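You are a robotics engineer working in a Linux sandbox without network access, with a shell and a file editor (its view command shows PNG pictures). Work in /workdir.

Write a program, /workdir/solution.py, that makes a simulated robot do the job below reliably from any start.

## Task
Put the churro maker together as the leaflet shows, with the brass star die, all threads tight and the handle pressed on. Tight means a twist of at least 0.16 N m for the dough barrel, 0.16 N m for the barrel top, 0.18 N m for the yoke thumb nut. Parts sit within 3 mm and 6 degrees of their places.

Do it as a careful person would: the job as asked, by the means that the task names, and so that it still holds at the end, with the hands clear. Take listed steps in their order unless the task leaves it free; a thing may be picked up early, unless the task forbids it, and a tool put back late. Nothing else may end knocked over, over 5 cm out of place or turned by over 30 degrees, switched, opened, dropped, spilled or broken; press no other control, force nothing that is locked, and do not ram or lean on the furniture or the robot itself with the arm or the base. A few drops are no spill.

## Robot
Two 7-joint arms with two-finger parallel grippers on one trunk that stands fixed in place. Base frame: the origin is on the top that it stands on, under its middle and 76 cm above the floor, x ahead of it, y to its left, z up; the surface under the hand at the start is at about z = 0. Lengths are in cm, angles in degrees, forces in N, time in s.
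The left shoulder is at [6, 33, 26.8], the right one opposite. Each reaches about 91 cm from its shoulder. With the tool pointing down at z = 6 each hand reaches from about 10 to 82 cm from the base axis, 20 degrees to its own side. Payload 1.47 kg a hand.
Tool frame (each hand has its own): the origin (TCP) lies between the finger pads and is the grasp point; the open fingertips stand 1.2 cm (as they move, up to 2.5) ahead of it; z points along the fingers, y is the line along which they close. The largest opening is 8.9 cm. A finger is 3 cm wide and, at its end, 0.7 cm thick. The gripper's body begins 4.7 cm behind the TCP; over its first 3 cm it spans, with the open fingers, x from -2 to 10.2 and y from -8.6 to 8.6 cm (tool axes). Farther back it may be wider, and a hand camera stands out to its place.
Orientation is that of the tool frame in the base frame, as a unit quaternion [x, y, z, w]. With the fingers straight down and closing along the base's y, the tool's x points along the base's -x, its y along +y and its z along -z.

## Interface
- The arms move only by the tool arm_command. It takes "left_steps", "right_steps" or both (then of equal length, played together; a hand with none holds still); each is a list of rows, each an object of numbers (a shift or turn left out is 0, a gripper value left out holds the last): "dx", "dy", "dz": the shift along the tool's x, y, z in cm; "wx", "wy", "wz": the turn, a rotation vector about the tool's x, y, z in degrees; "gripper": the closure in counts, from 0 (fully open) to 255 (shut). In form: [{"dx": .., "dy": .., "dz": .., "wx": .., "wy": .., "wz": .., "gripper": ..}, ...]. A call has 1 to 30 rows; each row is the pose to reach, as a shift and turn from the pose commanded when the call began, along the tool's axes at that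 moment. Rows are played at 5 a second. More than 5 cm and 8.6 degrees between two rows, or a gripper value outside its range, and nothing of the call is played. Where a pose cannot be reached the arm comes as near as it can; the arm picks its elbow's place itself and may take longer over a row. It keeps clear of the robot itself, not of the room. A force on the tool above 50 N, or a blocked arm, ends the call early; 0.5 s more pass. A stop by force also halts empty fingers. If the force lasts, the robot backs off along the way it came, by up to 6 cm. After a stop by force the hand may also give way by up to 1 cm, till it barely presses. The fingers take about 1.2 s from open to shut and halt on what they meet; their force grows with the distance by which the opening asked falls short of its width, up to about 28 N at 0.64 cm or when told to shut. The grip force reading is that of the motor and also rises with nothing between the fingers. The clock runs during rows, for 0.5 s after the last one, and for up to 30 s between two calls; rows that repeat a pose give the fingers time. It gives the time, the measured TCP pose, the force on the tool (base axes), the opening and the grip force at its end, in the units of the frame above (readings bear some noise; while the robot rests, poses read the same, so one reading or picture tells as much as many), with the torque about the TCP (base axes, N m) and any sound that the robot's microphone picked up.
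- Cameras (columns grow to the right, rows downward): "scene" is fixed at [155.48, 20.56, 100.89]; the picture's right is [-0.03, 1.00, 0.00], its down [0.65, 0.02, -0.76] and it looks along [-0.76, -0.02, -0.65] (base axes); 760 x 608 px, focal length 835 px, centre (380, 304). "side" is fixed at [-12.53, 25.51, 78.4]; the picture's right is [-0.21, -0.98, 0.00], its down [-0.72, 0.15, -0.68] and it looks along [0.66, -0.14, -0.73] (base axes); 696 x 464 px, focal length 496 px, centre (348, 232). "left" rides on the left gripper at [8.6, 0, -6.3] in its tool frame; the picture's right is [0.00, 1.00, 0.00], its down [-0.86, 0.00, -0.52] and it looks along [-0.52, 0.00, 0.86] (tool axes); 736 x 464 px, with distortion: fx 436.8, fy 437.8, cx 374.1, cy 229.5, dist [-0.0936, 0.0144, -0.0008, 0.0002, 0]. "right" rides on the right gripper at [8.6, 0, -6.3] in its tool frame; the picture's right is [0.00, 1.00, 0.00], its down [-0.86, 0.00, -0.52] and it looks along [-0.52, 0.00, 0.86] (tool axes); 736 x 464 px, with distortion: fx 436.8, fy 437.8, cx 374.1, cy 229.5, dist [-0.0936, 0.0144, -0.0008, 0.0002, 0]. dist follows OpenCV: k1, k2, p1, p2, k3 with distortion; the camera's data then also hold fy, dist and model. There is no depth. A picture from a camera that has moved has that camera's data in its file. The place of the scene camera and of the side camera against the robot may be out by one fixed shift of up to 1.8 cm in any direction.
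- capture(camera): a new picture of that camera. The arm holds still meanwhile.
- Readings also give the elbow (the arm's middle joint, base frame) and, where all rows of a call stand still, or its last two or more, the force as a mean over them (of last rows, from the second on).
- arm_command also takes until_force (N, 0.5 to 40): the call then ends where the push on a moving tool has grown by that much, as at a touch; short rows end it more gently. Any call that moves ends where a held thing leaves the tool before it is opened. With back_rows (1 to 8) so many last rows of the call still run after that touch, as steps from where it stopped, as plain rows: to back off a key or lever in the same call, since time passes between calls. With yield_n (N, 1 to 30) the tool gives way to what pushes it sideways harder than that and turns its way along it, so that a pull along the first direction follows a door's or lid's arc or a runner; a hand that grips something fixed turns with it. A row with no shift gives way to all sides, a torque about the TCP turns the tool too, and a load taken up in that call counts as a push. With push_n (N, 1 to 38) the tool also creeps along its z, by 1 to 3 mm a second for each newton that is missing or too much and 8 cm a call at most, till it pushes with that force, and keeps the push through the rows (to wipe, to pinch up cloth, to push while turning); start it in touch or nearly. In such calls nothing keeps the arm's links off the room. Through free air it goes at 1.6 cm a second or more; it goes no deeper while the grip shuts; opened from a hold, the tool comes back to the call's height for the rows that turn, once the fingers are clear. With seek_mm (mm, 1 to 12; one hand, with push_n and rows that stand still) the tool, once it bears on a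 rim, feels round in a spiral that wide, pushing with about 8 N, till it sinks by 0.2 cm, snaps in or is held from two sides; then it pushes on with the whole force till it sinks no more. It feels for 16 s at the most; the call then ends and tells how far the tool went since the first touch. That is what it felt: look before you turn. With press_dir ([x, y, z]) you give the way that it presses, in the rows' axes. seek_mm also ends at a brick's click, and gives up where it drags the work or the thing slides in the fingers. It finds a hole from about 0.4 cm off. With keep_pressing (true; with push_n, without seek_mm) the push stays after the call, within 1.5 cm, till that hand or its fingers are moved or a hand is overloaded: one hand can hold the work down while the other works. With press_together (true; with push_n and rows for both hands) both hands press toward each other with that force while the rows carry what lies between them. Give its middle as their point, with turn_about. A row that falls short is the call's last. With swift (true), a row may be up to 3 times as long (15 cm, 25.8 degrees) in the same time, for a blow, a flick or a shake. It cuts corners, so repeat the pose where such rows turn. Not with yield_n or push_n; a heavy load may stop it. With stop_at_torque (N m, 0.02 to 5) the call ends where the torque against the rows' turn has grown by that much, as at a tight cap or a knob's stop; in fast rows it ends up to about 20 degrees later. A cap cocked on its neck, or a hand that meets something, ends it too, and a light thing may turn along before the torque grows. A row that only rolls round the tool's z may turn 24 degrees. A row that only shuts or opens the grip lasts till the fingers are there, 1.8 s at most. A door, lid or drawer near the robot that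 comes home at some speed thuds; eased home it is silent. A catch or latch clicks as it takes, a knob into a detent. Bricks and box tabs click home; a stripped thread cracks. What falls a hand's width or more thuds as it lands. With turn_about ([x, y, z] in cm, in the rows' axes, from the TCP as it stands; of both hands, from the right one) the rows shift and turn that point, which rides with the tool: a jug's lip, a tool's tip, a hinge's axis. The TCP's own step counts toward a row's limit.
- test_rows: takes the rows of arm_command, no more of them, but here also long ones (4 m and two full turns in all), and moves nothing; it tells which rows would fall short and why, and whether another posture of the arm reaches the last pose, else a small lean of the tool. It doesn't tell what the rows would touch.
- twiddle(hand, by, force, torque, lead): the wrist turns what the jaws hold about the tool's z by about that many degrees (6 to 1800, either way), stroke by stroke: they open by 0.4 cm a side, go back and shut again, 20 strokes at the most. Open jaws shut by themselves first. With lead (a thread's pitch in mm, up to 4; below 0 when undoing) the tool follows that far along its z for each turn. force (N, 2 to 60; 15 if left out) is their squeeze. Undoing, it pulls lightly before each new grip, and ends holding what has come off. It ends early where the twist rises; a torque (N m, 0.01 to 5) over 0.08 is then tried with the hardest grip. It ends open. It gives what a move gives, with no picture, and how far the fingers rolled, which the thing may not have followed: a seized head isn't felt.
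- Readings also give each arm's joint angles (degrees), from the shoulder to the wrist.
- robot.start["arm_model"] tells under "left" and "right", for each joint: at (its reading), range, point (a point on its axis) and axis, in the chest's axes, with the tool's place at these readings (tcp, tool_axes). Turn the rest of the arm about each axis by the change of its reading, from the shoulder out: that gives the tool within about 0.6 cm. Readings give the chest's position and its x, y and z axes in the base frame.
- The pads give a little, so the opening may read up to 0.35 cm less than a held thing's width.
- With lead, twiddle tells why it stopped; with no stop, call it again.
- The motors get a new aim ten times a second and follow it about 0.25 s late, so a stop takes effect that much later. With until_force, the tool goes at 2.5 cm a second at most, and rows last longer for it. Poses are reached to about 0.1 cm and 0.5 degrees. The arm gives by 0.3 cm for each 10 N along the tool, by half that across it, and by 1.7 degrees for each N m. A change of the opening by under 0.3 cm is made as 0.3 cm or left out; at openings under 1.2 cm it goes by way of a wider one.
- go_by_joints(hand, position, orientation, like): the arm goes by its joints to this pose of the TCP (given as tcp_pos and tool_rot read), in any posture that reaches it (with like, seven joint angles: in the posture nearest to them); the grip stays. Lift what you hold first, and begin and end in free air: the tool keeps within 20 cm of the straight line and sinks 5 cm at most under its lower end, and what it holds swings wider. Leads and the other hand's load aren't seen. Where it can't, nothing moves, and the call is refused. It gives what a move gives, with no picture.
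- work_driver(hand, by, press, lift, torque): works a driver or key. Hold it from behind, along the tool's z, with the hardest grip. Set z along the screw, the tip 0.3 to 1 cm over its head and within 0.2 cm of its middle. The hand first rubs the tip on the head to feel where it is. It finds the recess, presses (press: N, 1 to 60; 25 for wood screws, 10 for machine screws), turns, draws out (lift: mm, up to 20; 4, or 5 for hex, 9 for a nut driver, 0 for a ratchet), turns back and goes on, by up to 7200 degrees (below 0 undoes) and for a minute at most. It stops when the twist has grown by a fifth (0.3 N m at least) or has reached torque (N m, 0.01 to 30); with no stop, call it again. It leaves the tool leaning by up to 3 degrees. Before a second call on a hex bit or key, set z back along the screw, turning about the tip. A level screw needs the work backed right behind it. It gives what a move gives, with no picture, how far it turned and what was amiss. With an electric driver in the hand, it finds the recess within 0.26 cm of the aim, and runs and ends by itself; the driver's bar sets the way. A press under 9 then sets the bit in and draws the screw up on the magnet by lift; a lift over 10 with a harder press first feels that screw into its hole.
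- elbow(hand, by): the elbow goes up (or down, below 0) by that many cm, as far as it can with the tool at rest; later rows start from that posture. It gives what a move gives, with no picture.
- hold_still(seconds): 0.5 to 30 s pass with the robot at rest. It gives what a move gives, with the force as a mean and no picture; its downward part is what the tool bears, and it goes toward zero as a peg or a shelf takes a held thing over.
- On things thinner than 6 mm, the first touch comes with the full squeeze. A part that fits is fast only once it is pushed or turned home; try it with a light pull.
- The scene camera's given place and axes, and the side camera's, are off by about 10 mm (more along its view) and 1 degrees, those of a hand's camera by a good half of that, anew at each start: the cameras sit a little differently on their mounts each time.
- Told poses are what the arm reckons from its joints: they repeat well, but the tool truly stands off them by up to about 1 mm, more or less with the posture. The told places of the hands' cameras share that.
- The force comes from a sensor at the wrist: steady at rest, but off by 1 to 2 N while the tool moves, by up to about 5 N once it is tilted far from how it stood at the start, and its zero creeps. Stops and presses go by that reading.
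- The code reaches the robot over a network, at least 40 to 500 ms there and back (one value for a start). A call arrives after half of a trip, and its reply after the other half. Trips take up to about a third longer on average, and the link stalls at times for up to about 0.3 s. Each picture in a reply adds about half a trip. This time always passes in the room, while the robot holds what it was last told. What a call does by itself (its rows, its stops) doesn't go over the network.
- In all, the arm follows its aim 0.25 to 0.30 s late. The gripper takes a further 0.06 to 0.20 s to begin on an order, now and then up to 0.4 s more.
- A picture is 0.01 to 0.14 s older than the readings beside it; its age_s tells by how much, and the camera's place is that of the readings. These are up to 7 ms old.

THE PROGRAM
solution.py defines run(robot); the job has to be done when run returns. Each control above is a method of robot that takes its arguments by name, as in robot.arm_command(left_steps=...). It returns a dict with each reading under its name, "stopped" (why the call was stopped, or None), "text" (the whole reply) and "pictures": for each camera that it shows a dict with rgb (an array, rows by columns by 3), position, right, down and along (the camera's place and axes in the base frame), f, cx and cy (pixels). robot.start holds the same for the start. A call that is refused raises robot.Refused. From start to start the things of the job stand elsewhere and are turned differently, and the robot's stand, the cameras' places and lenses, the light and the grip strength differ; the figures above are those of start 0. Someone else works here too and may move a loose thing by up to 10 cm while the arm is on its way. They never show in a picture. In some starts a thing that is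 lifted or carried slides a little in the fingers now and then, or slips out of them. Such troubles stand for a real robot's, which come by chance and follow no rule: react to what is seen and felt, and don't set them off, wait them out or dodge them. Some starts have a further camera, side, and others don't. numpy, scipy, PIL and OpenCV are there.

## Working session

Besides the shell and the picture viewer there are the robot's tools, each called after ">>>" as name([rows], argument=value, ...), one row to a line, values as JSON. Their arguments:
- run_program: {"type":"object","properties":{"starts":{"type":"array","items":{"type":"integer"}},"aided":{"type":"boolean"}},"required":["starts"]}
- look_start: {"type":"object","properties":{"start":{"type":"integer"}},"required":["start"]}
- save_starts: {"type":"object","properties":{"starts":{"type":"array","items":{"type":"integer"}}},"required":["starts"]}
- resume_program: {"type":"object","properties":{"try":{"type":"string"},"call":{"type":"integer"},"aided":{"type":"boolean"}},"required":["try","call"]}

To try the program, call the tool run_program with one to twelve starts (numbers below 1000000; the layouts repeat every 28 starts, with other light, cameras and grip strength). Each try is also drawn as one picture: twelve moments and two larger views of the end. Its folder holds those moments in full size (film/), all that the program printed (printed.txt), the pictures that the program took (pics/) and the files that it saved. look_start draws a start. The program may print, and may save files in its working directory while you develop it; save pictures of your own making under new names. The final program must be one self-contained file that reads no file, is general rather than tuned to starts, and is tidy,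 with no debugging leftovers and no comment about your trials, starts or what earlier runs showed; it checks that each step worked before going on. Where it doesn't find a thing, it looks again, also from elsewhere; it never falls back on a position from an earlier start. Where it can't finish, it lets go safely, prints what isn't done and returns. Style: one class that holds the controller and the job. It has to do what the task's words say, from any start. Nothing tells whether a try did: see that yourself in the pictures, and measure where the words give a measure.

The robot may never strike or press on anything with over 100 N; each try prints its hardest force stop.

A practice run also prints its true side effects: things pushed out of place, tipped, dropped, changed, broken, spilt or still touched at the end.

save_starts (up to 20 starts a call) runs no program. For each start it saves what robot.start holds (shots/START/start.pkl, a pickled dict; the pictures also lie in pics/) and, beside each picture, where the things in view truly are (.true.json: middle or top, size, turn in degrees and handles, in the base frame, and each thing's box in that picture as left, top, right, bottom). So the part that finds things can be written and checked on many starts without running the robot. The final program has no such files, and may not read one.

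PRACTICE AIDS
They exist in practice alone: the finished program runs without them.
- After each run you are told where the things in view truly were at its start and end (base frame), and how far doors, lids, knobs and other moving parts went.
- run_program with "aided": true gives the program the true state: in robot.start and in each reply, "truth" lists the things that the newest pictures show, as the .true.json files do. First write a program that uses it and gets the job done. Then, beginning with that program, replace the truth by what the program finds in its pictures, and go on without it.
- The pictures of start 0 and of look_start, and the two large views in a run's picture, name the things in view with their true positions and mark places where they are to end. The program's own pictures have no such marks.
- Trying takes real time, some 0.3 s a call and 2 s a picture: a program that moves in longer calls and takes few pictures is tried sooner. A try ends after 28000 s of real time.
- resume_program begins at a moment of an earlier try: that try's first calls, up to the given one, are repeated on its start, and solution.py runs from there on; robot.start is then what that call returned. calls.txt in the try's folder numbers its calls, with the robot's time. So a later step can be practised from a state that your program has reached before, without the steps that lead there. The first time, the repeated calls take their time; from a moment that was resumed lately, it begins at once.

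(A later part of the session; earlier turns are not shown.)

```bash
cd /workdir && cat src/a_geometry.py src/b_things.py src/c_robot.py
```

```text
"""Puts the churro maker together as its leaflet shows.

Every thing is modelled as a few tubes and boxes. The same models serve to find the things in the
pictures, to plan grasps and ways that keep clear, and to check each step.
Lengths are in cm and angles in degrees; poses are 4 x 4 matrices in the base frame.
"""
from contextlib import suppress
from copy import copy
from functools import lru_cache
from itertools import product
from types import SimpleNamespace as Record

import cv2
import numpy as np
from numpy.lib.stride_tricks import sliding_window_view
from scipy.optimize import least_squares
from scipy.spatial import ConvexHull
from scipy.spatial.transform import Rotation

X, Y, Z = np.eye(3)
FLAT = X + Y
BLUE, RED, BRASS, WHITE, STEEL, ORANGE, WOOD, DARK = range(8)


# ---------------------------------------------------------------- poses and solids

def norm(v):
    return np.linalg.norm(v, axis=-1)


def unit(v):
    return v / (norm(v)[..., None] + 1e-12)


def ramp(value, zero, one):
    return np.clip((value - zero) / (one - zero), 0, 1)


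def shift(by):
    pose = np.eye(4)
    pose[:3, 3] = by
    return pose


def turn(vector):
    pose = np.eye(4)
    pose[:3, :3] = cv2.Rodrigues(np.radians(vector, dtype=float))[0]
    return pose


def turn_of(pose):
    return Rotation.from_matrix(pose[..., :3, :3]).as_rotvec(degrees=True)


def inverse(pose):
    return np.linalg.inv(pose)


def apply(pose, points):
    """Carries points by one pose, or by each of a stack of poses."""
    if pose.ndim == 2:
        return points @ pose[:3, :3].T + pose[:3, 3]
    return points @ pose[:, :3, :3].transpose(0, 2, 1) + pose[:, None, :3, 3]


def angle_between(a, b):
    return np.degrees(np.arccos(np.clip((unit(a) * unit(b)).sum(-1), -1, 1)))


def heading(v):
    return np.degrees(np.arctan2(v[..., 1], v[..., 0]))


def wrap(angle, period=360):
    return (angle + period / 2) % period - period / 2


def tilt_of(pose):
    return angle_between(pose[..., :3, 2], Z)


def turned(pose, vector, point):
    """The pose turned about a point, both given in the base frame."""
    return shift(point) @ turn(vector) @ shift(-point) @ pose


def levelled(pose, point=0 * Z):
    """The pose set upright about one of its own points."""
    return turned(pose, unit(np.cross(pose[:3, 2], Z)) * tilt_of(pose), apply(pose, point))


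def disc(middle, radius, step):
    """A grid of points on the table around middle."""
    ticks = np.arange(-(radius // step), radius // step + 1) * step
    offsets = np.array(list(product(ticks, ticks, [0])))
    return middle * FLAT + offsets[norm(offsets) <= radius]


def tube(inner, outer, bottom, top, colour, x=0.0):
    return x, inner, outer, bottom, top, colour


def box(x, y, z, colour):
    return x[0], y[0], z[0], x[1], y[1], z[1], colour


def distance(solid, points):
    """Signed distance from a solid to points given in its own frame."""
    near = np.full(points.shape[:-1], np.inf)
    for x, inner, outer, bottom, top, _ in solid.tubes:
        radius = np.hypot(points[..., 0] - x, points[..., 1])
        across = np.maximum(radius - outer, inner - radius) if inner else radius - outer
        along = np.maximum(points[..., 2] - top, bottom - points[..., 2])
        outside = np.hypot(np.maximum(across, 0), np.maximum(along, 0))
        near = np.minimum(near, outside + np.minimum(np.maximum(across, along), 0))
    for corners in solid.boxes:
        beyond = np.maximum(corners[:3] - points, points - corners[3:6])
        near = np.minimum(near, norm(np.maximum(beyond, 0)) + np.minimum(beyond.max(-1), 0))
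    return near


def cast(solid, eye, rays, skin=0.0):
    """How far each unit ray goes till it meets the solid, shrunk by skin, and the colour there."""
    rays = np.where(abs(rays) < 1e-9, 1e-9, rays)
    hits = []
    if len(solid.tubes):
        x, inner, outer, bottom, top, _ = solid.tubes.T[:, :, None]
        low, high = (bottom + skin - eye[2]) / rays[:, 2], (top - skin - eye[2]) / rays[:, 2]
        flat = rays[:, 0] ** 2 + rays[:, 1] ** 2
        nearest = -((eye[0] - x) * rays[:, 0] + eye[1] * rays[:, 1]) / flat
        miss = (eye[0] - x) ** 2 + eye[1] ** 2 - flat * nearest ** 2
        wall = np.sqrt(np.maximum((outer - skin) ** 2 - miss, 0) / flat)
        bore = np.sqrt(np.maximum((inner + skin * (inner > 0)) ** 2 - miss, 0) / flat)
        enter = np.maximum(np.minimum(low, high), nearest - wall)
        enter = np.where(abs(enter - nearest) < bore, nearest + bore, enter)
        leave = np.minimum(np.maximum(low, high), nearest + wall)
        hits.append(np.where((enter < leave) & (enter > 0), enter, np.inf))
    if len(solid.boxes):
        low = (solid.boxes[:, :3, None] + skin - eye[:, None]) / rays.T
        high = (solid.boxes[:, 3:6, None] - skin - eye[:, None]) / rays.T
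        enter, leave = np.minimum(low, high).max(1), np.maximum(low, high).min(1)
        hits.append(np.where((enter < leave) & (enter > 0), enter, np.inf))
    hits = np.vstack(hits)
    return hits.min(0), solid.colours[hits.argmin(0)]


def bare_solid(tubes=(), boxes=()):
    tubes, boxes = np.array(tubes, float).reshape(-1, 6), np.array(boxes, float).reshape(-1, 7)
    return Record(tubes=tubes, boxes=boxes, colours=np.r_[tubes[:, 5], boxes[:, 6]].astype(int),
                  centre=np.zeros(3), radius=np.inf)


def make_solid(tubes=(), boxes=(), step=0.3, nudges=()):
    """A solid with points along its edges and round walls; nudges are moves that most of its edges hide."""
    def line(a, b):
        count = max(int(norm(b - a) / step), 1)
        share = (np.arange(count)[:, None] + 0.5) / count
        return np.c_[a + share * (b - a), np.tile(unit(b - a), (count, 1))]

    solid = bare_solid(tubes, boxes)
    edges, walls = [], []
    for x, inner, outer, bottom, top, _ in solid.tubes:
        for radius, z in product([r for r in (inner, outer) if r], (bottom, top)):
            a = np.linspace(0, 2 * np.pi, max(int(2 * np.pi * radius / step), 10), endpoint=False)
            edges.append(np.c_[x + radius * np.cos(a), radius * np.sin(a), z + 0 * a,
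                               -np.sin(a), np.cos(a), 0 * a])
        walls += [(x, outer, z) for z in np.arange(bottom + step / 2, top - step / 3, step)]
    for corners in solid.boxes:
        for a, axis in product(product(*corners[:6].reshape(2, 3).T), range(3)):
            if a[axis] == corners[axis]:
                edges.append(line(np.array(a), np.where(np.arange(3) == axis, corners[3:6], a)))
    edges = np.unique(np.vstack(edges).round(4), axis=0)
    solid.cloud = edges[:, :3]
    # A true edge has material in one or in three of the four quarters around it.
    up = np.where(abs(edges[:, 5:]) > 0.9, X, Z)
    side = np.cross(edges[:, 3:], up)
    filled = sum(distance(solid, edges[:, :3] + 0.02 * (i * up + j * side)) < 0
                 for i, j in product((-1, 1), repeat=2))
    solid.edges = edges[filled % 2 == 1]
    solid.walls = np.array(walls).reshape(-1, 3)
    solid.centre = (solid.cloud.min(0) + solid.cloud.max(0)).round(1) / 2
    solid.radius = norm(solid.cloud - solid.centre).max()
    solid.height = solid.cloud[:, 2].max()
    solid.filling = filling_of(solid, max(0.7, 2 * step))
    solid.nudges = nudges
    return solid


def filling_of(solid, step):
    """Points all through a solid, at most step apart."""
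    def ticks(low, high):
        return np.linspace(low, high, int(np.ceil((high - low) / step)) + 1)

    points = [point for corners in solid.boxes for point in product(*map(ticks, corners[:3], corners[3:6]))]
    for x, inner, outer, bottom, top, _ in solid.tubes:
        for radius, z in product(np.arange(outer, inner, -step), ticks(bottom, top)):
            angles = ticks(0, 2 * np.pi * radius)[1:] / radius
            points += [(x + radius * np.cos(a), radius * np.sin(a), z) for a in angles]
    return np.array(points)


def clearance(centres, radii, obstacles):
    """The least gap, up to 5 cm, between each set of balls (N x M x 3) and the (solid, pose) pairs."""
    gaps = np.full(centres.shape[:2], 5.0)
    radii = np.broadcast_to(radii, gaps.shape)
    for solid, pose in obstacles:
        offset = centres - apply(pose, solid.centre)
        near = np.einsum("nmk,nmk->nm", offset, offset) < (solid.radius + radii + 5) ** 2
        if near.any():
            gap = distance(solid, apply(inverse(pose), centres[near])) - radii[near]
            gaps[near] = np.minimum(gaps[near], gap)
    return gaps.min(1)


# ---------------------------------------------------------------- the things

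STUD_X = 6.2
BOARD_TOP = 0.9
FLOORS = (BOARD_TOP, 0.0, 1.6)    # parts lie on a board, on the table or on a board's pedestal
STAND_FLOORS = (1.9, 7.6)    # its plate and the yoke
LOOSE = [2, 2, 0.7, 12, 12, 20]    # how far a fit may stray: shifts along, then turns about x, y, z
LEVEL = [2, 2, 0.03, 0.1, 0.1, 10]

STAND = make_solid(
    [tube(3.03, 3.34, 1.8, 2.05, BLUE)]
    + [t for x in (-STUD_X, STUD_X) for t in (tube(0, 0.7, 1.8, 6.6, BLUE, x), tube(0, 0.3, 6.6, 8.6, STEEL, x))],
    [box((-9.42, 9.42), (-6.92, 6.92), (0.08, 1.72), BLUE)], step=0.4)
SAUCER = make_solid([tube(0, 2.9, 0, 0.3, WHITE), tube(2.72, 2.9, 0.3, 1.6, WHITE)])
YOKE = make_solid(
    [tube(1.23, 2.9, 0, 1.0, STEEL), tube(2.3, 2.5, 1.0, 1.8, STEEL)]
    + [tube(0, 0.35, -0.03, 1.03, DARK, x) for x in (-STUD_X, STUD_X)],
    [box(x, (-1.4, 1.4), (0, 1.0), STEEL) for x in ((-7.6, -2.4), (2.4, 7.6))],
    nudges=[turn(a * Z) for a in (-7, -3.5, 3.5, 7)])
NUT = make_solid([tube(0.3, 0.68, 0, 1.1, BRASS), tube(0.3, 1.27, 1.1, 2.2, BRASS)], step=0.15)
STAR_DIE, PLAIN_DIE = (
    make_solid([tube(0.5, 0.8, 0, 1.55, colour), tube(0.5, 2.2, 1.55, 2.83, colour),
                tube(0.5, 1.58, 2.83, 3.15, colour)], step=0.25) for colour in (BRASS, WHITE))
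GASKET = make_solid([tube(1.65, 2.2, 0, 0.45, RED)], step=0.25)
BARREL = make_solid([tube(2.55, 2.86, 0, 1.6, STEEL), tube(2.0, 2.86, 1.6, 2.3, STEEL),
                     tube(2.0, 2.33, 2.3, 11, STEEL)])
PLUNGER = make_solid([tube(0, 1.93, 0, 1.45, WHITE), tube(0, 0.58, 1.45, 13.35, STEEL),
                      tube(0, 0.38, 13.35, 14.55, STEEL)], step=0.25)
TOP = make_solid([tube(2.4, 2.8, 0, 1.1, BLUE), tube(0.65, 2.8, 1.1, 1.6, BLUE),
                  tube(0.65, 1.08, 1.6, 2.22, BLUE)], step=0.25)
HANDLE = make_solid(boxes=[box((-5.5, 5.5), (-1.07, 1.07), (0, 1.8), ORANGE),
                           box((-5.5, 5.5), (-0.6, 0.6), (1.0, 2.22), ORANGE)],
                    nudges=[shift(x * X) for x in (-1.2, -0.6, 0.6, 1.2)])
BOARD = make_solid(boxes=[box((-10, 10), (-16.5, 16.5), (0, BOARD_TOP), WOOD)], step=1.0)
BOARD_HULL = make_solid(boxes=[box((-10.25, 10.25), (-16.75, 16.75), (0, BOARD_TOP), WOOD)], step=5)
LEAFLET = make_solid(boxes=[box((-21, 21), (0, 29.7), (-0.2, 0), WHITE),
                            box((10.3, 19.6), (1.2, 7.7), (0, 0.08), BLUE)], step=1.0)
LEAFLET_AND_PROP = make_solid(boxes=[box((-21.7, 21.7), (low, high), (-depth, 0.8), WHITE)
                                     for low, high, depth in ((-1, 30.5, 2), (2, 24, 7), (5, 16, 15))], step=5)
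# The boards' holders: the solid, its place from a board's middle (to any side) and what may cover it.
HOLDERS = [(make_solid([tube(1.2, 1.85, 0, 1.5, WOOD)]), (5, 11), ("star die", "plain die")),
           (make_solid([tube(2.1, 2.5, 0, 0.5, WOOD)]), (5, 11), ("plunger",)),
           (make_solid([tube(0, 1.8, 0, 0.7, WOOD)]), (5, 1), ("gasket",))]


def rests(*groups):
    """Turns in which a thing may lie: each group is a tilt, a range of headings and their step."""
    return [turn(a * Z) @ turn(tilt) for tilt, span, step in groups for a in range(0, span, step)]


def make_kind(name, solid, colour, spot, size, usual, unusual=(), floors=FLOORS, slack=LOOSE, hull=None):
    """A kind of thing; it shows a patch of the colour, size cm in radius, about the point spot."""
    return Record(name=name, solid=solid, colour=colour, spot=np.array(spot, float), size=size, floors=floors,
                  usual=rests(*usual), unusual=rests(*unusual), slack=slack, hull=hull or solid)


UPRIGHT, UPTURNED, ON_EDGE = (0 * X, 1, 1), (180 * X, 1, 1), (90 * Y, 360, 20)
KINDS = {kind.name: kind for kind in [
    make_kind("stand", STAND, BLUE, 1.7 * Z, 7.0, [(0 * X, 180, 10)], floors=[0.08], slack=LEVEL),
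    make_kind("board", BOARD, WOOD, BOARD_TOP * Z, 10.0, [(0 * X, 180, 6)], floors=[0.0], slack=LEVEL,
              hull=BOARD_HULL),
    make_kind("leaflet", LEAFLET, BLUE, [15, 4.5, 0], 4.0, [(60 * X, 360, 5)], [(-43 * X, 360, 5)],
              floors=[0.5], slack=LEVEL, hull=LEAFLET_AND_PROP),
    make_kind("gasket", GASKET, RED, 0.4 * Z, 2.6, [UPRIGHT], [(25 * Y, 360, 45)]),
    make_kind("barrel top", TOP, BLUE, 1.5 * Z, 2.8, [UPRIGHT, (15 * Y, 360, 60), UPTURNED], [ON_EDGE]),
    make_kind("drip saucer", SAUCER, WHITE, 0.8 * Z, 2.9, [UPRIGHT], [UPTURNED, (20 * Y, 360, 45), ON_EDGE]),
    make_kind("star die", STAR_DIE, BRASS, 2.4 * Z, 2.2, [UPRIGHT, (48 * Y, 360, 20)], [UPTURNED, ON_EDGE]),
    make_kind("plain die", PLAIN_DIE, WHITE, 2.7 * Z, 2.2, [UPRIGHT], [(48 * Y, 360, 30)]),
    make_kind("handle", HANDLE, ORANGE, 1.8 * Z, 2.0, [(0 * X, 180, 6)],
              [(90 * X, 360, 8), (180 * X, 180, 8), ON_EDGE]),
    make_kind("thumb nut", NUT, BRASS, 1.7 * Z, 1.3, [UPRIGHT, (62 * Y, 360, 30), (90 * Y, 360, 30), UPTURNED]),
    make_kind("plunger", PLUNGER, WHITE, 1.2 * Z, 1.9, [UPRIGHT, (98 * Y, 360, 6)]),
    make_kind("yoke", YOKE, STEEL, 1.0 * Z, 2.9, [(0 * X, 180, 6)], [(180 * X, 180, 6), (75 * X, 360, 10)]),
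    make_kind("barrel", BARREL, STEEL, 5.0 * Z, 3.0, [UPRIGHT, (93 * Y, 360, 10)], [UPTURNED]),
]}


def band(width, bottom, top, x=0.0, is_round=True, roll=0, y=0.0, margin=0.2):
    """A place to grip a part: the fingers close across a line, a margin inside their pads' edges.

    The line stands upright in the part, unless it is rolled about the part's x.
    """
    return Record(width=width, bottom=bottom, top=top, is_round=is_round, margin=margin,
                  pose=shift([x, y, (bottom + top) / 2]) @ turn(roll * X))


BANDS = {
    "drip saucer": [band(5.8, 0, 1.6)],
    "yoke": [band(5.8, 0, 1.0)] + [band(2.8, 0, 1.0, x, False) for x in (-4.7, 4.7)],
    "thumb nut": [band(2.55, 1.1, 2.2)],
    "star die": [band(4.4, 1.55, 2.8)],
    "gasket": [band(0.65, -0.15, 0.45, y=1.88, margin=0)],    # its wall, between the fingertips' corners
    "barrel": [band(4.7, 8, 11), band(4.7, 5, 8)],
    "plunger": [band(1.2, 10.2, 12.8), band(1.2, 6.5, 9.5), band(1.2, 3, 6)],
    "barrel top": [band(5.6, 0, 1.6)],
    "handle": [band(2.2, bottom, bottom + 1.8, x, False, roll)
               for bottom, roll in ((0, 0), (0.2, 90)) for x in (0, -3, 3)],
}


def make_step(name, mate, seat, inside, rim, hover, x=0.0, pitch=0.0, tight=0.0, is_round=True):
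    """A step of the leaflet.

    The heights are those of the part's bottom: seat when it is home, rest before it is screwed, inside when
    it has surely gone onto its mate, rim when it has just entered, hover when it is clear even if it slides.
    """
    return Record(name=name, mate=mate, seat=seat, inside=inside, rim=rim, hover=hover, x=x, pitch=pitch,
                  tight=tight, is_round=is_round, rest=seat + (THREAD_LENGTH if pitch else 0))


THREAD_LENGTH = 0.6
STEPS = [
    make_step("drip saucer", "stand", 1.8, 2.0, 2.0, 3.8),
    make_step("yoke", "stand", 6.6, 7.2, 8.3, 9.9, is_round=False),
    make_step("thumb nut", "stand", 7.6, 8.42, 8.42, 9.7, -STUD_X, pitch=0.1, tight=0.18),
    make_step("thumb nut", "stand", 7.6, 8.42, 8.42, 9.7, STUD_X, pitch=0.1, tight=0.18),
    make_step("star die", "yoke", 6.15, 6.7, 8.0, 9.3),
    make_step("gasket", "star die", 9.05, 9.7, 9.7, 10.7),
    make_step("barrel", "yoke", 7.7, 8.6, 9.0, 12.0, pitch=0.2, tight=0.16),
    make_step("plunger", "barrel", 9.55, 10.5, 18.4, 21.0),
    make_step("barrel top", "plunger", 17.7, 18.55, 23.7, 25.5, pitch=0.2, tight=0.16),
    make_step("handle", "plunger", 23.0, 23.6, 23.7, 25.5, is_round=False),
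]

# ---------------------------------------------------------------- the robot's own shape

FULL_OPENING = 8.9
CAMERA = shift([8.6, 0, -6.3]) @ turn(-31.1 * Y) @ turn(90 * Z)    # in the tool frame
POINT_DOWN = turn(180 * X)
JOINT_STEP = np.array([1.5, 1.5, 2, 2, 3, 3, 7])    # each moves some part of the hand by about 1.5 cm
ROLL_SWING = np.array([0.14, 0, 0, 0, 0, 0, 0])    # the shoulder swings along when rows roll the hand
# Balls that fill the right arm as it points straight up: the joint they ride on, x, y, z from it, radius.
SHOULDER_BALLS = np.array([
    (1, 0, 7.9, 0, 6), (1, 0, 7.8, 5, 6.3), (1, 0, 6.9, 10, 6.8), (1, 0, 4.5, 15, 6.6), (1, 0, 2, 19, 6)])
ARM_BALLS = np.array([
    (1, 0, 0.5, 15.5, 5), (1, 0, 0, 21, 4.8), (2, 2.5, 0, -4, 5), (2, 5.2, 0, 0, 5.1), (3, 0, -6.5, 0, 5.1),
    (3, -3.5, -7.5, 5, 4.7), (3, -7, -6.5, 11, 4.7), (3, -7.7, 0, 13, 4.6), (4, 0, 0, -16, 4.3),
    (4, 0, -0.5, -11.5, 4.3), (4, 0, -5, -11, 4.3), (4, 0, -5.5, -5.5, 4.3), (4, 0, -5, 0, 4.5),
    (5, 0, 0.5, 0, 4.6), (5, -4, 0, 0, 4.5), (5, -7.6, 0, -0.5, 4.6), (5, -7.6, 0, 4.5, 4.5)])


def tip_ahead(opening):
    """How far the fingertips stand ahead of the TCP: they swing on links 5.5 cm long."""
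    return np.sqrt(5.5 ** 2 - (opening / 2 - 0.9) ** 2) - 3.0


def finger_solid(opening):
    """The fingers, a little oversize, as they hide things from the hand's camera."""
    half, tip = opening / 2, tip_ahead(opening)
    blocks = [(1.7, -0.12, 0.85, tip - 4.2, tip + 0.15), (1.2, 0.0, 1.5, tip - 4.2, tip - 0.3),
              (2.0, 0.1, 2.1, tip - 6.0, tip - 3.7), (1.3, 1.0, 4.2, tip - 9.0, tip - 4.2)]
    return bare_solid(boxes=[box((-x, x), sorted((s * (half + a), s * (half + b))), (z0, z1), DARK)
                             for x, a, b, z0, z1 in blocks for s in (-1, 1)])


@lru_cache(maxsize=None)
def gripper_balls(opening):
    """Balls (x, y, z, radius) in the tool frame that fill the gripper and its camera."""
    half, tip = opening / 2, tip_ahead(opening)
    side = [(x, half + 0.33, tip - z, 0.33)
            for x, z in product((-1.25, -0.62, 0, 0.62, 1.25), (0.3, 1.0, 1.8, 2.7, 3.6))]
    side += [(x, half + 0.75, tip - z, 0.5) for x, z in product((-0.45, 0.45), (1.1, 2.0, 2.9))]
    side += [(x, half + 1.1 + k * (0.9 - half), tip - 4.6 - k * (tip + 3), 0.8)
             for x, k in product((-1.05, 0, 1.05), (0, 0.25, 0.5))]
    side += [(0, half + 2.4, tip - 5.9, 1.2), (0, half / 2 + 5.2, -6.8, 1.3), (0, 5.5, -8.8, 1.6)]
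    side += [(0, 1.0, -6.6, 2.0), (0, 3.0, -6.7, 2.1), (0, 2.3, -9.5, 3.1), (0, 1.2, -13, 3.9)]
    side += [(8.9, 0.9, -7.2, 1.8), (9.9, 0.7, -8.8, 1.9)]
    middle = [(7.2, 0, -9.8, 1.3), (5.0, 0, -11, 1.4), (-4.2, 0, -9.8, 2.2), (-4.2, 0, -12, 2.2)]
    return np.array(side + [(x, -y, z, r) for x, y, z, r in side] + middle)


def tool_gaps(tools, balls, obstacles):
    """The room around balls that ride on the tool, for each of very many tool poses."""
    return np.concatenate([clearance(apply(some, balls[:, :3]), balls[:, 3], obstacles)
                           for some in np.array_split(tools, len(tools) // 500 + 1)])


def make_arm(model, chest):
    axis = unit(np.array(model["axis"], float))
    return Record(at=np.array(model["at"], float), limits=np.array(model["range"], float).T, axis=axis,
                  side=np.sign(axis[0, 2]),    # the left arm mirrors the right
                  cross=np.array([np.cross(np.eye(3), a) for a in axis]),
                  point=np.vstack([model["point"], model["tcp"]]) + chest,
                  tool=np.array(model["tool_axes"], float).T)


def forward(arm, joints):
    """Tool poses, joint places and joint axes for a stack of postures."""
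    count = len(joints)
    angles = np.radians(joints - arm.at)[:, :, None, None]
    turns = np.eye(3) + np.sin(angles) * arm.cross + (1 - np.cos(angles)) * (arm.cross @ arm.cross)
    points, axes = np.empty((count, 7, 3)), np.empty((count, 7, 3))
    rotation, place = np.eye(3), arm.point[0]
    for i in range(7):
        points[:, i], axes[:, i] = place, rotation @ arm.axis[i]
        rotation = rotation @ turns[:, i]
        place = place + rotation @ (arm.point[i + 1] - arm.point[i])
    tools = np.tile(np.eye(4), (count, 1, 1))
    tools[:, :3, :3], tools[:, :3, 3] = rotation @ arm.tool, place
    return tools, points, axes


def solve(arm, tools):
    """Postures with the elbow up for a stack of tool poses, and which of them reach."""
    offset = tools[:, :3, 3] - 20 * tools[:, :3, 2] - arm.point[0]
    joints = np.tile([0.0, 10, 0, 100, 0, 60, 0], (len(tools), 1))
    joints[:, 0] = heading(offset) * arm.side
    low, high = arm.limits + [[6], [-6]]
    low[[1, 2, 3, 4, 6]] = -42, -50, 28, -120, -1e4    # the upper arm never leans far back
    high[[2, 4, 6]] = 50, 120, 1e4
    ease = np.array([1, 1, 0.3, 1, 0.8, 1, 2])
    now, _, axes = forward(arm, joints)
    joints[:, 6] = np.degrees(np.arctan2((np.cross(now[:, :3, 0], tools[:, :3, 0]) * axes[:, 6]).sum(1)
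                                         + (np.cross(now[:, :3, 1], tools[:, :3, 1]) * axes[:, 6]).sum(1),
                                         (now[:, :3, :2] * tools[:, :3, :2]).sum((1, 2))))
    for step in range(26):
        if step < 18:
            joints[:, [2, 4]] *= 0.75
        now, points, axes = forward(arm, joints)
        error = np.c_[(tools - now)[:, :3, 3] / 20,
                      np.radians(turn_of(tools[:, :3, :3] @ now[:, :3, :3].transpose(0, 2, 1)))]
        rates = np.concatenate([np.cross(axes, now[:, None, :3, 3] - points) / 20, axes], 2) * ease[:, None]
        gram = rates.transpose(0, 2, 1) @ rates + 1e-3 * np.eye(6)
        change = np.degrees(rates @ np.linalg.solve(gram, error[..., None]))[..., 0] * ease
        change *= 30 / np.maximum(abs(change).max(1, keepdims=True), 30)
        joints = np.clip(joints + change, low, high)
    joints[:, 6] = wrap(joints[:, 6])
    return joints, (norm(error) < 0.005) & (abs(joints[:, 6]) < 166)


def link_balls(arm, joints, balls):
    """Centres and radii of balls that ride on the arm's links."""
    _, points, axes = forward(arm, joints)
    link, (x, y, z) = balls[:, 0].astype(int), balls[:, 1:4].T[..., None]
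    across, along = axes[:, link | 1], axes[:, (link + 1) & ~1] * arm.side
    return points[:, link] + x * np.cross(across, along) + y * arm.side * across + z * along, balls[:, 4]


def body_balls(arm, joints, riders):
    """Centres and radii of balls that fill the arm, with riders: balls given in the tool frame."""
    balls = np.vstack([(0, 0, -19, 4.3), *riders])
    centres, radii = link_balls(arm, joints, ARM_BALLS)
    return np.concatenate([apply(forward(arm, joints)[0], balls[:, :3]), centres], 1), np.r_[balls[:, 3], radii]


def awkwardness(joints):
    """A cost for a stretched or folded arm and for a twisted, straight or wound-up wrist."""
    return (ramp(joints[:, 3], 60, 30) + ramp(joints[:, 3], 155, 175) + ramp(joints[:, 1], -25, -45)
            + abs(joints[:, 4]) / 90 + ramp(joints[:, 5], 25, 0) + ramp(abs(joints[:, 6]), 130, 170))


def make_row(values=(), opening=None):
    row = dict(zip(("dx", "dy", "dz", "wx", "wy", "wz"), map(float, values)))
    if opening is not None:
        row["gripper"] = float(255 * ramp(opening, FULL_OPENING, 0))
    return row



# ---------------------------------------------------------------- grasps

SPARE = 1.2    # how much wider than a part the fingers open
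SPINS = 24
FINE_PLACES = list(product((0, -1, 1), (0.5, *np.linspace(0, 1, 12))))


@lru_cache(maxsize=2)
def grasps_of(name):
    """Tool poses in a part's frame and their costs, by band, lean, fine place and spin about its axis."""
    leans = np.arange(-165, 181, 15)
    spins = np.array([turn(a * Z) for a in np.arange(SPINS) * 360 / SPINS])
    poses = np.empty((len(BANDS[name]), len(leans), len(FINE_PLACES), SPINS, 4, 4))
    costs = np.full(poses.shape[:4], np.inf)
    for index in np.ndindex(poses.shape[:3]):
        grip, lean, (aside, share) = BANDS[name][index[0]], leans[index[1]], FINE_PLACES[index[2]]
        length, tip, reach = grip.top - grip.bottom, tip_ahead(grip.width), 1.4 - 2.5 * grip.margin
        depth = 0.2 - length / 2 + share * (length + 0.3)
        pose = turn(lean * Y) @ POINT_DOWN @ shift([aside * reach, 0, depth - tip])
        poses[index] = spins @ grip.pose @ pose
        x, _, z = apply(inverse(pose), np.linspace(-Z, Z, 30) * length / 2).T
        margin = grip.margin * (0.4 + abs(np.sin(np.radians(lean))))
        covered = length * np.mean(np.minimum(1.5 - abs(x), tip - z) > margin)
        if covered > 0.2:
            cost = 0.15 * abs(aside) + 1.5 * ramp(covered, min(0.9 * length, 2.2), 0.2) ** 2 + 0.1 * share
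            costs[index][::1 if grip.is_round else SPINS // 2] = cost
    for grip, pose, cost in zip(BANDS[name], poses, costs):
        usable, balls = np.isfinite(cost), gripper_balls(grip.width)
        gaps = tool_gaps(pose[usable], balls + (balls[:, 3:] > 1) * [0, 0, 0, 0.3], [(KINDS[name].solid, np.eye(4))])
        cost[usable] += np.where(gaps < -0.05, np.inf, 0)
    return poses, costs


def unsteadiness(name):
    """A cost for the grasps in which a part swings between the pads as it is pushed onto its seat."""
    off_centre = np.array([grip.pose[0, 3] != 0 for grip in BANDS[name]])
    return 3.0 * (off_centre[:, None, None, None] | (tilt_of(grasps_of(name)[0]) < 160))


def settlings(thing, step):
    """How a part may move as the fingers shut: not at all, or, if it is a bar, by rolling to suit their slant."""
    onto_face = -wrap(heading(thing.pose[2, 2:0:-1]), 90)
    rolls = [0] if step.is_round else [0, onto_face] if abs(onto_face) > 8 else [0, -26, 26]
    return [turned(np.eye(4), roll * X, thing.kind.solid.centre) for roll in rolls]


def standoff(solid, grasp):
    """The shift back along the tool that takes the fingertips clear of a part."""
    x, _, z = apply(inverse(grasp), solid.cloud).T
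    return shift(-max(4.5 - z[abs(x) < 4].min(initial=0), 5.5) * Z)
```

```bash
cd /workdir && cat src/f_motion.py src/g_survey.py
```

```text
# ---------------------------------------------------------------- the controller and the job

HANDS = ("left", "right")
PARKED = {"left": 0, "right": -60}    # where an idle arm faces
TABLE = make_solid(boxes=[box((-200, 200), (-200, 200), (-50, 0), DARK)], step=50)
POLE = make_solid([tube(0, 5.5, 0, 8, DARK), tube(0, 2.5, 8, 100, DARK, -1)],
                  [box((-12, 8), (-4, 4), (8, 13), DARK)], step=5)
ARM_FOOT = make_solid([tube(0, 6.5, 0, 1.5, WHITE), tube(0, 5.0, 1.5, 19, WHITE)], step=5)
IDLE_ARM = make_solid([tube(0, 10, 19, 40, WHITE)],
                      [box((-12, 6), (-17, 17), (21, 45), WHITE), box((-18, 42), (-9, 9), (38, 85), WHITE)], step=10)
UNSEEN_HEIGHT = 26.0    # nothing on the table stands taller than the leaflet
LIFT = 2.5
PRESS = 40    # N, for the handle
ATTEMPTS = 14
# Where to feel for a seat, as shifts between the fingers (x) and across them (y), where it is less sure.
PROBES = np.array(sorted(disc(0 * Z, 0.2, 0.06), key=lambda probe: norm(probe * [1.7, 1, 0]))[:17])


class ChurroAssembler:
    def __init__(self, robot):
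        self.robot = robot
        self.mishaps = RuntimeError, robot.Refused    # those after which it tries again
        self.state = robot.start
        chest = np.array(robot.start["chest position"])
        self.arms = {hand: make_arm(robot.start["arm_model"][hand], chest) for hand in HANDS}
        self.mounts = {}
        self.hand = "left"
        self.things = []
        self.fixtures = [(POLE, np.eye(4))] + [(ARM_FOOT, shift(arm.point[0] * FLAT)) for arm in self.arms.values()]
        self.stand = None
        self.held = None
        self.last_done = None
        self.way_back = None
        self.sounds = []
        self.unseen_height = UNSEEN_HEIGHT

    # ------------------------------------------------------------ readings and plain moves

    @property
    def other_hand(self):
        return HANDS[self.hand == HANDS[0]]

    @property
    def arm(self):
        return self.arms[self.hand]

    @property
    def tool(self):
        pose = shift(self.reading("tcp_pos"))
        pose[:3, :3] = Rotation.from_quat(self.reading("tool_rot")).as_matrix()
        return pose

    def reading(self, name):
        return np.array(self.state[f"{self.hand}_{name}"], float)

    def command(self, control, **arguments):
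        """Calls a control and tells why it stopped early, if it did."""
        self.state = getattr(self.robot, control)(**arguments)
        stopped = self.state["stopped"] or ""
        self.sounds += [line for line in self.state["text"].splitlines() if "heard" in line]
        if self.held and ("left the tool" in stopped or self.reading("opening") < self.held.opening - 0.35):
            self.note_slip()
        return stopped

    def note_slip(self):
        held, thing = self.held, self.held.thing
        thing.pose = fallen(thing.kind.solid, self.tool @ held.pose, self.obstacles())
        thing.lost, self.held = True, None
        raise RuntimeError(f"the {thing.kind.name} slipped out of the fingers")

    def play(self, rows, **options):
        return self.command("arm_command", **{f"{self.hand}_steps": rows}, **options)

    def glide(self, target, step=2.0, opening=None, **options):
        """Moves the tool along a straight line, step cm to the row."""
        while True:
            change = inverse(self.tool) @ target
            values = np.r_[change[:3, 3], turn_of(change)]
            count = int(max(norm(values[:3]) / step, norm(values[3:]) / 7)) + 1
            rows = [make_row(values * (i + 1) / count, opening) for i in range(count)]
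            stopped = self.play(rows[:30], **options)
            if stopped or count <= 30:
                return stopped

    def set_opening(self, opening):
        self.play([make_row(opening=opening)])

    def look(self):
        """A view from the working hand's camera, once that has come to rest."""
        expected = (self.tool @ CAMERA)[:3, 3]
        for _ in range(3):
            picture = self.robot.capture(camera=self.hand)["pictures"][self.hand]
            if norm(picture["position"] - expected) < 0.3:
                break
            self.command("hold_still", seconds=0.5)
            expected = np.array(picture["position"])
        fingers = [(finger_solid(self.reading("opening")), self.tool)]
        if self.held:
            fingers.append((self.held.thing.kind.solid, self.tool @ self.held.pose))
        return make_view(picture, self.mounts.get(self.hand), fingers)

    # ------------------------------------------------------------ ways that keep clear

    def obstacles(self, without=None):
        parked = shift(self.arms[self.other_hand].point[0] * FLAT) @ turn(PARKED[self.other_hand] * Z)
        return [(TABLE, shift(self.unseen_height * Z)), (IDLE_ARM, parked)] + self.solids(without)

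    def solids(self, without=None):
        """The things that rest somewhere known, as (solid, pose) pairs."""
        return self.fixtures + [(thing.kind.hull, thing.pose) for thing in self.things
                                if not (thing is without or thing.lost or self.held and thing is self.held.thing)]

    def gaps(self, joints):
        """The room left around the arm, its hand and what that holds, in each of these postures."""
        riders = [gripper_balls(round(float(self.reading("opening")), 1))]
        if self.held:
            riders.append(np.insert(apply(self.held.pose, self.held.thing.kind.solid.filling), 3, 0.2, axis=1))
        return clearance(*body_balls(self.arm, joints, riders), self.obstacles())

    def shoulder_gaps(self, joints):
        """The room between the shoulder's housing and the leaflet, the one thing that stands so tall."""
        sheets = [(LEAFLET, leaflet.pose) for leaflet in self.named("leaflet")]
        return clearance(*link_balls(self.arm, joints, SHOULDER_BALLS), sheets)

    def strain(self, joints):
        """A cost for awkward postures, and for those that bring the shoulder's housing near the leaflet."""
        gaps = self.shoulder_gaps(joints)
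        return np.where(gaps < -2.2, np.inf, awkwardness(joints) + 17 * ramp(gaps, 1.7, -2.2))

    def ease_of(self, tools, room):
        """Postures for tool poses, and a cost for each that is endless where it can't be taken."""
        joints, usable = solve(self.arm, tools)
        usable[usable] = self.gaps(joints[usable]) > room
        return joints, np.where(usable, self.strain(joints), np.inf)

    def raised(self, tool, heights):
        """Postures above a tool pose, drawn in toward the shoulder or out from it where they must be."""
        inward = unit((self.arm.point[0] - tool[:3, 3]) * FLAT)
        draws = (0, 2, -2, 5, -5, 9, -9, 14)
        poses = [shift(max(z - tool[2, 3], 0) * Z + draw * inward) @ tool for z, draw in product(heights, draws)]
        joints, reached = solve(self.arm, np.array(poses))
        return [each[ok][0] if ok.any() else None
                for each, ok in zip(joints.reshape(len(heights), -1, 7), reached.reshape(len(heights), -1))]

    def ways(self, ends):
        """Chains of postures between two tool poses: straight, ever higher, then turning somewhere aside."""
        yield []
        heights = np.arange(ends[:, 2, 3].min() + 3, 46, 3.5)
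        ups, downs = (self.raised(end, heights) for end in ends)
        for up, down in zip(ups, downs):
            yield from ([up], [down], [up, down])
        middle = ends[:, :3, 3].mean(0)
        for hub in sorted(disc(middle, 24, 8), key=lambda point: norm(point - middle)):
            for z, up, down in list(zip(heights, ups, downs))[::2]:
                turning, reached = solve(self.arm, np.array([shift(hub + z * Z - end[:3, 3]) @ end for end in ends]))
                if reached.all():
                    yield [up, *turning, down]

    def way_to(self, goal):
        """The first chain of postures to goal that keeps well clear of everything, or else the clearest."""
        start = self.reading("joint angles")
        ends = forward(self.arm, np.array([start, goal]))[0]
        end_gaps = self.gaps(np.array([start, goal]))
        best, most, enough = None, 0.6, 2.7 if self.held else 1.7
        for way in (via + [goal] for via in self.ways(ends) if all(posture is not None for posture in via)):
            if most > enough or best and len(way) > 3 >= len(best):
                break
            joints = np.vstack([np.linspace(a, b, int((abs(b - a) / JOINT_STEP).max()) + 2)
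                                for a, b in zip([start] + way, way)])
            places = forward(self.arm, joints)[0][:, None, :3, 3]
            gaps = self.gaps(joints)
            excused = (end_gaps - 0.15 + 0.1 * norm(places - ends[:, :3, 3])).min(1)    # the ends may be tight
            room = gaps[gaps < excused].min(initial=np.inf)
            if room > most:
                best, most = way, room
        if best is None:
            raise RuntimeError("there is no clear way")
        return best

    def swing(self, goal, splits=2):
        start = self.reading("joint angles")
        if abs(goal - start).max() < 0.5:
            return
        tool = forward(self.arm, goal[None])[0][0]
        try:
            stopped = self.command("go_by_joints", hand=self.hand, position=tool[:3, 3].tolist(), like=goal.tolist(),
                                   orientation=Rotation.from_matrix(tool[:3, :3]).as_quat().tolist())
        except self.robot.Refused:
            if not splits:
                raise
            self.swing((start + goal) / 2, splits - 1)
            return self.swing(goal, splits - 1)
        if stopped:
            raise RuntimeError(f"a move was stopped: {stopped}")

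    def travel(self, target):
        joints, reached = solve(self.arm, target[None])
        if not reached[0]:
            raise RuntimeError("a pose is out of reach")
        for posture in self.way_to(joints[0]):
            self.swing(posture)

    def travel_to_any(self, tools, costs):
        """Goes to the cheapest of these tool poses to which a way is clear; tells which that was."""
        for index in np.argsort(costs)[:min(np.isfinite(costs).sum(), 6)]:
            try:
                way = self.way_to(solve(self.arm, tools[[index]])[0][0])
            except RuntimeError:
                continue
            with suppress(self.robot.Refused):
                for posture in way:
                    self.swing(posture)
                return index
        return None

    def effort(self, joints):
        """A cost for the way to each posture."""
        return (abs(joints - self.reading("joint angles")) / JOINT_STEP).max(1) / 60

    def park(self):
        """Takes the working hand up and aside."""
        facing = turn(PARKED[self.hand] * Z)
        roll = turn(np.clip(self.reading("joint angles")[6], -140, 140) * self.arm.side * Z)
        self.travel(shift(self.arm.point[0] * FLAT) @ facing @ shift([30, 0, 40]) @ POINT_DOWN @ roll)

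    def use_hand(self, hand):
        if hand != self.hand:
            self.park()
            self.hand = hand
        if hand not in self.mounts:
            self.calibrate_closely(self.calibrate())


    # ------------------------------------------------------------ finding the things

    def add_thing(self, name, pose, lost=False):
        self.things.append(Record(kind=KINDS[name], pose=pose, lost=lost, fitted=False, fast=False, offers=0,
                                  misses=[], troubles=dict.fromkeys(HANDS, 0)))
        return self.things[-1]

    def named(self, name):
        return [thing for thing in self.things if thing.kind.name == name]

    def circle(self, point, away):
        """Views of a point from about that far away, with the hand rolled to three sides."""
        facing = shift(point) @ turn(heading(point - self.arm.point[0]) * Z)
        rolls = np.array([-115, 0, 115]) * (1 if self.reading("joint angles")[6] * self.arm.side < 0 else -1)
        choices = np.array(list(product((0, 4, 9, 16, 24), (0, 15, 30, 45, -15, -30), (0, -30, 30))))
        views = []
        for roll in rolls:
            tools = np.array([facing @ turn(-lean * Y) @ shift((away + more) * Z) @ POINT_DOWN @ turn((roll + off) * Z)
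                              for more, lean, off in choices])
            costs = self.ease_of(tools, 1.5)[1] + abs(choices) @ [0.06, 0.02, 0.005]
            if self.travel_to_any(tools, costs) is not None:
                views.append(self.look())
        return views

    def scout(self, points, most):
        """Looks at points on the table from above till each has been seen from two places."""
        middle = points.mean(0)
        offsets = np.linspace(-0.7, 0.7, 5) * max(norm(points - middle).max(), 16)
        tools = np.array([shift([middle[0] + x, middle[1] + y, 32]) @ turn(a * Z) @ turn(-lean * Y) @ POINT_DOWN
                          for x, y, a, lean in product(offsets, offsets, range(0, 360, 40), (10, 28))])
        joints, costs = self.ease_of(tools, 2)
        eyes = (tools @ CAMERA)[:, :3, 3]
        x, y, depth = apply(inverse(tools @ CAMERA), points).transpose(2, 0, 1)
        steep = unit(eyes[:, None] - points)[..., 2]
        worth = (abs(x) < 0.75 * depth) * (y > -0.46 * depth) * (y < 0.22 * depth) * ramp(steep, 0.5, 0.85)
        views, wanted = [], np.full(len(points), 2.0)
        while len(views) < most and (len(views) < 3 or wanted.mean() > 0.25):
            gain = np.minimum(worth, wanted) @ (1 + wanted)
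            best = self.travel_to_any(tools, 0.2 * (costs + self.effort(joints)) - gain / (gain.max() + 1))
            if best is None:
                break
            views.append(self.look())
            wanted = np.maximum(wanted - worth[best], 0)
            costs[norm(eyes - eyes[best]) < 9] = np.inf
        return views

    def calibrate(self):
        """Finds how the hand's camera truly sits, by rolling it about the line of sight to the stand."""
        mount = self.mounts[self.hand] = np.eye(4)
        for away in (30, 36):
            views, poses, screens = [], [], self.solids(self.stand)
            for view in self.circle(self.stand.pose[:3, 3], away):
                found = search(self.stand.kind, [view], self.stand.pose[:3, 3], 14, tries=2, blur=1.5)
                guesses = [(pose, LEVEL) for _, pose in found + [scan(STAND, self.stand.pose, view, 3)]]
                sureness, pose = best_fit(STAND, guesses, [view], screens)
                if sureness > 0.3:
                    views.append(view)
                    poses.append(pose)
            if len(views) > 1:
                self.move(self.stand, fit_mount(mount, views, poses, screens))
            if len(views) > 2 and score(STAND, self.stand.pose, views, self.solids(self.stand), doubt=0.1) > LIKELY:
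                return views
        del self.mounts[self.hand]
        raise RuntimeError("the stand isn't found")

    def calibrate_closely(self, views, away=14):
        """Adds nearer views of the stand, which tell a shift of the camera from a turn."""
        views += self.circle(self.stand.pose[:3, 3], away)
        self.move(self.stand, refine(STAND, self.stand.pose, views, LEVEL, (12, 8, 5, 3, 2, 2, 2),
                                     self.solids(self.stand), self.mounts[self.hand]))

    def find_stand(self, overviews):
        """Goes to see each place where the fixed cameras may show the stand, and corrects their places."""
        self.stand = self.add_thing("stand", np.eye(4))
        fits = [(*fit, view) for view in overviews
                for fit in search(self.stand.kind, [view], 45 * X, 70, tries=5, blur=1.5)]
        for _, self.stand.pose, _ in sorted(fits, key=lambda fit: -fit[0]):
            with suppress(*self.mishaps):
                views = self.calibrate()
                for _, pose, view in fits:
                    if norm((self.stand.pose - pose)[:3, 3]) < self.stand.kind.size:
                        view.told = shift((self.stand.pose - pose)[:3, 3]) @ view.told
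                return views
        raise RuntimeError("the stand isn't found")

    def find_leaflet(self, overviews, views):
        """Finds the leaflet, standing or fallen, so that the arms can keep clear of it."""
        kind, fits = KINDS["leaflet"], []
        for group in [[view] for view in overviews] + [views]:
            found = search(kind, group, self.stand.pose[:3, 3], 75, turns=kind.usual + kind.unusual, tries=6, blur=2)
            for sureness, pose in found[:1]:
                pose = refine(LEAFLET, pose, views, LEVEL, (25, 18, 12, 8, 5, 3, 3, 2))
                fits.append((sureness + score(LEAFLET, pose, views, doubt=0.1), pose))
        sureness, pose = max(fits, key=lambda fit: fit[0], default=(0, None))
        if sureness > LIKELY:
            self.add_thing("leaflet", pose)
            self.unseen_height = BOARD_TOP + PLUNGER.height
            if overlaps(YOKE, self.stand.pose @ shift(STAND.height * Z), [(kind.hull, pose)]):
                raise LookupError("the leaflet lies over the stand")

    def find_holders(self, views):
        for board, (solid, place, covers), *signs in product(self.named("board"), HOLDERS, (-1, 1), (-1, 1)):
            pose = board.pose @ shift([*np.multiply(place, signs), BOARD_TOP])
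            covered = any(norm((thing.pose - pose)[:2, 3]) < 0.8 for thing in self.things if thing.kind.name in covers)
            chosen = best_views(views, pose[:3, 3], solid.radius, 4)
            if covered or best_fit(solid, [(pose, [0.1, 0.1, 0.03, 0.1, 0.1, 0.1])], chosen, self.solids())[0] > SURE:
                self.fixtures.append((solid, pose))

    def survey(self):
        """Finds the stand, the leaflet, the boards and all parts."""
        for self.hand in HANDS:
            self.glide(shift(max(36 - self.tool[2, 3], 0) * Z) @ self.tool, 3.0)
        for self.hand in HANDS[::-1]:
            self.park()
        overviews = [make_view(self.robot.capture(camera=camera)["pictures"][camera])
                     for camera in self.robot.start["pictures"] if camera not in HANDS]
        views = self.find_stand(overviews)
        middle = self.stand.pose[:3, 3]
        views += self.scout(disc(middle, 42, 6), 3)
        self.find_leaflet(overviews, views)
        for _, pose in search(KINDS["board"], views + overviews, middle, 50, tries=6, wanted=2, blur=1.5)[:2]:
            around = np.array(list(product(np.linspace(-16, 16, 7), np.linspace(-23, 23, 9), [1])))
            views += self.scout(apply(pose, around), 4)
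        self.calibrate_closely(views, 21)
        for sureness, pose in search(KINDS["board"], views, middle, 50, tries=6, wanted=2)[:2]:
            if sureness > LIKELY:
                self.add_thing("board", pose)
        for name in list(KINDS)[3:]:
            count = max(sum(step.name == name for step in STEPS), 1)
            found = search(KINDS[name], views, middle, 58, self.solids(), wanted=count)
            for sureness, pose in (found + [(0, self.stand.pose)] * count)[:count]:
                self.add_thing(name, pose, lost=sureness < 0.25)
        self.find_holders(views)
        self.unseen_height = 0.0
        for thing in self.things:
            if thing.lost:
                self.seek(thing, 60)
        self.calibrate_closely(views[:3] + views[-3:])

    def move(self, thing, pose):
        """Notes a thing's new pose; the stand, whose two ends look alike, takes along what is on it."""
        if thing is self.stand:
            pose = pose @ turn(180 * (pose[:, 0] @ thing.pose[:, 0] < 0) * Z)
            for rider in [other for other in self.things if other is not thing and self.is_on_stand(other)]:
                rider.pose = pose @ inverse(thing.pose) @ rider.pose
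        thing.pose, thing.lost = pose, False

    def is_on_stand(self, thing):
        return (abs(inverse(self.stand.pose) @ thing.pose)[:2, 3] < [9, 6.5]).all() and not thing.lost

    def is_in_sight(self, thing, views):
        """Whether enough of a thing would show in these views to tell where it is."""
        return sum(trace(thing.kind.solid, thing.pose, view, self.solids(thing)).share for view in views) > 0.3

    def refit_stand(self, views):
        """Corrects the stand's pose by the views, if they show it about where it was."""
        poses = [self.stand.pose] + [scan(STAND, self.stand.pose, view, 3)[1] for view in views[-2:]]
        sureness, pose = best_fit(STAND, [(pose, [0.3, 0.3, 0.01, 0.03, 0.03, 2]) for pose in poses], views,
                                  self.solids(self.stand))
        if sureness > LIKELY:
            self.move(self.stand, shift(pose[:3, 3] * FLAT) @ turn(heading(pose[:, 0]) * Z))
        return sureness > LIKELY

    def search_near(self, thing, views, span, tries):
        """The best fit of a thing around where it was last: on the table, or on any level of the stand."""
        kind, middle, screens = thing.kind, apply(thing.pose, thing.kind.spot), self.solids(thing)
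        turns = kind.usual + kind.unusual
        found = search(kind, views, middle, span, screens, turns, tries)
        if thing is not self.stand and norm((thing.pose - self.stand.pose)[:2, 3]) < span + 5:
            for floor in {round(apply(thing.pose, kind.solid.cloud)[:, 2].min(), 1), *STAND_FLOORS}:
                if all(sureness < SURE for sureness, _ in found):
                    raised = Record(**{**vars(kind), "floors": [floor]})
                    found += search(raised, views, self.stand.pose[:3, 3], 11, screens, turns, 2)
        return max(found, key=lambda fit: fit[0], default=(0, thing.pose))

    def seek(self, thing, span):
        """Looks for a lost thing within span of where it was last."""
        self.unseen_height = 2 * thing.kind.solid.radius
        try:
            self.glide(shift(max(self.unseen_height + 4 - self.tool[2, 3], 0) * Z) @ self.tool)
            views = self.scout(disc(thing.pose[:3, 3], span, span / 6), span // 5)
        finally:
            self.unseen_height = 0.0
        sureness, pose = self.search_near(thing, views, span, span // 2)
        if sureness > 0.25:
            self.move(thing, pose)

    def inspect(self, thing):
        """Measures a thing's pose from close by, and tells how sure it is that the thing is there."""
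        solid = thing.kind.solid
        centre = apply(thing.pose, solid.centre)
        top = apply(thing.pose, solid.cloud)[:, 2].max()
        views = self.circle(centre * FLAT + max(top - 3, centre[2]) * Z, 9 + min(solid.radius, 5))
        if norm((thing.pose - self.stand.pose)[:2, 3]) < 10:
            self.refit_stand(views)
        screens = self.solids(thing)
        guesses = [(pose, thing.kind.slack) for pose in (thing.pose, self.search_near(thing, views, 11, 3)[1])]
        sureness, pose = best_fit(solid, guesses, views, screens)
        if tilt_of(pose) < 10:
            guesses = [(levelled(pose, solid.centre), [1, 1, 0.3, 0.01, 0.01, 5]), (pose, thing.kind.slack)]
            sureness, pose = best_fit(solid, guesses, views, screens)
        thing.lost = sureness < LIKELY
        if not thing.lost:
            self.move(thing, pose)
            self.check_neighbours(thing, views)
        return sureness

    def check_neighbours(self, thing, views):
        """Follows loose things close by that no longer lie where they were."""
        for other in self.things:
            near = norm((other.pose - thing.pose)[:2, 3]) < 22
            if near and other is not thing and other.kind.slack is LOOSE and not other.fitted:
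                if best_fit(other.kind.solid, [(other.pose, LEVEL)], views, self.solids(other))[0] < LIKELY:
                    sureness, pose = self.search_near(other, views, 11, 1)
                    if sureness > 0.4:
                        self.move(other, pose)

    def locate(self, thing):
        """Finds a thing's exact pose; unless it is where it was or plainly seen, it searches ever more widely."""
        if not self.held:
            self.set_opening(FULL_OPENING)
        last, was_lost = thing.pose, thing.lost
        sureness, pose = self.inspect(thing), thing.pose
        moved = was_lost or norm(apply(pose - last, thing.kind.solid.centre)) > 1.5
        for span in (16, 35, 60):
            if sureness > (SURE if moved else LIKELY):
                break
            self.move(thing, last)
            thing.lost = moved = True
            self.seek(thing, span)
            if not thing.lost:
                sureness, pose = max((sureness, pose), (self.inspect(thing), thing.pose), key=lambda fit: fit[0])
        if sureness < LIKELY:
            raise LookupError(f"the {thing.kind.name} isn't found")
        self.move(thing, pose)
```

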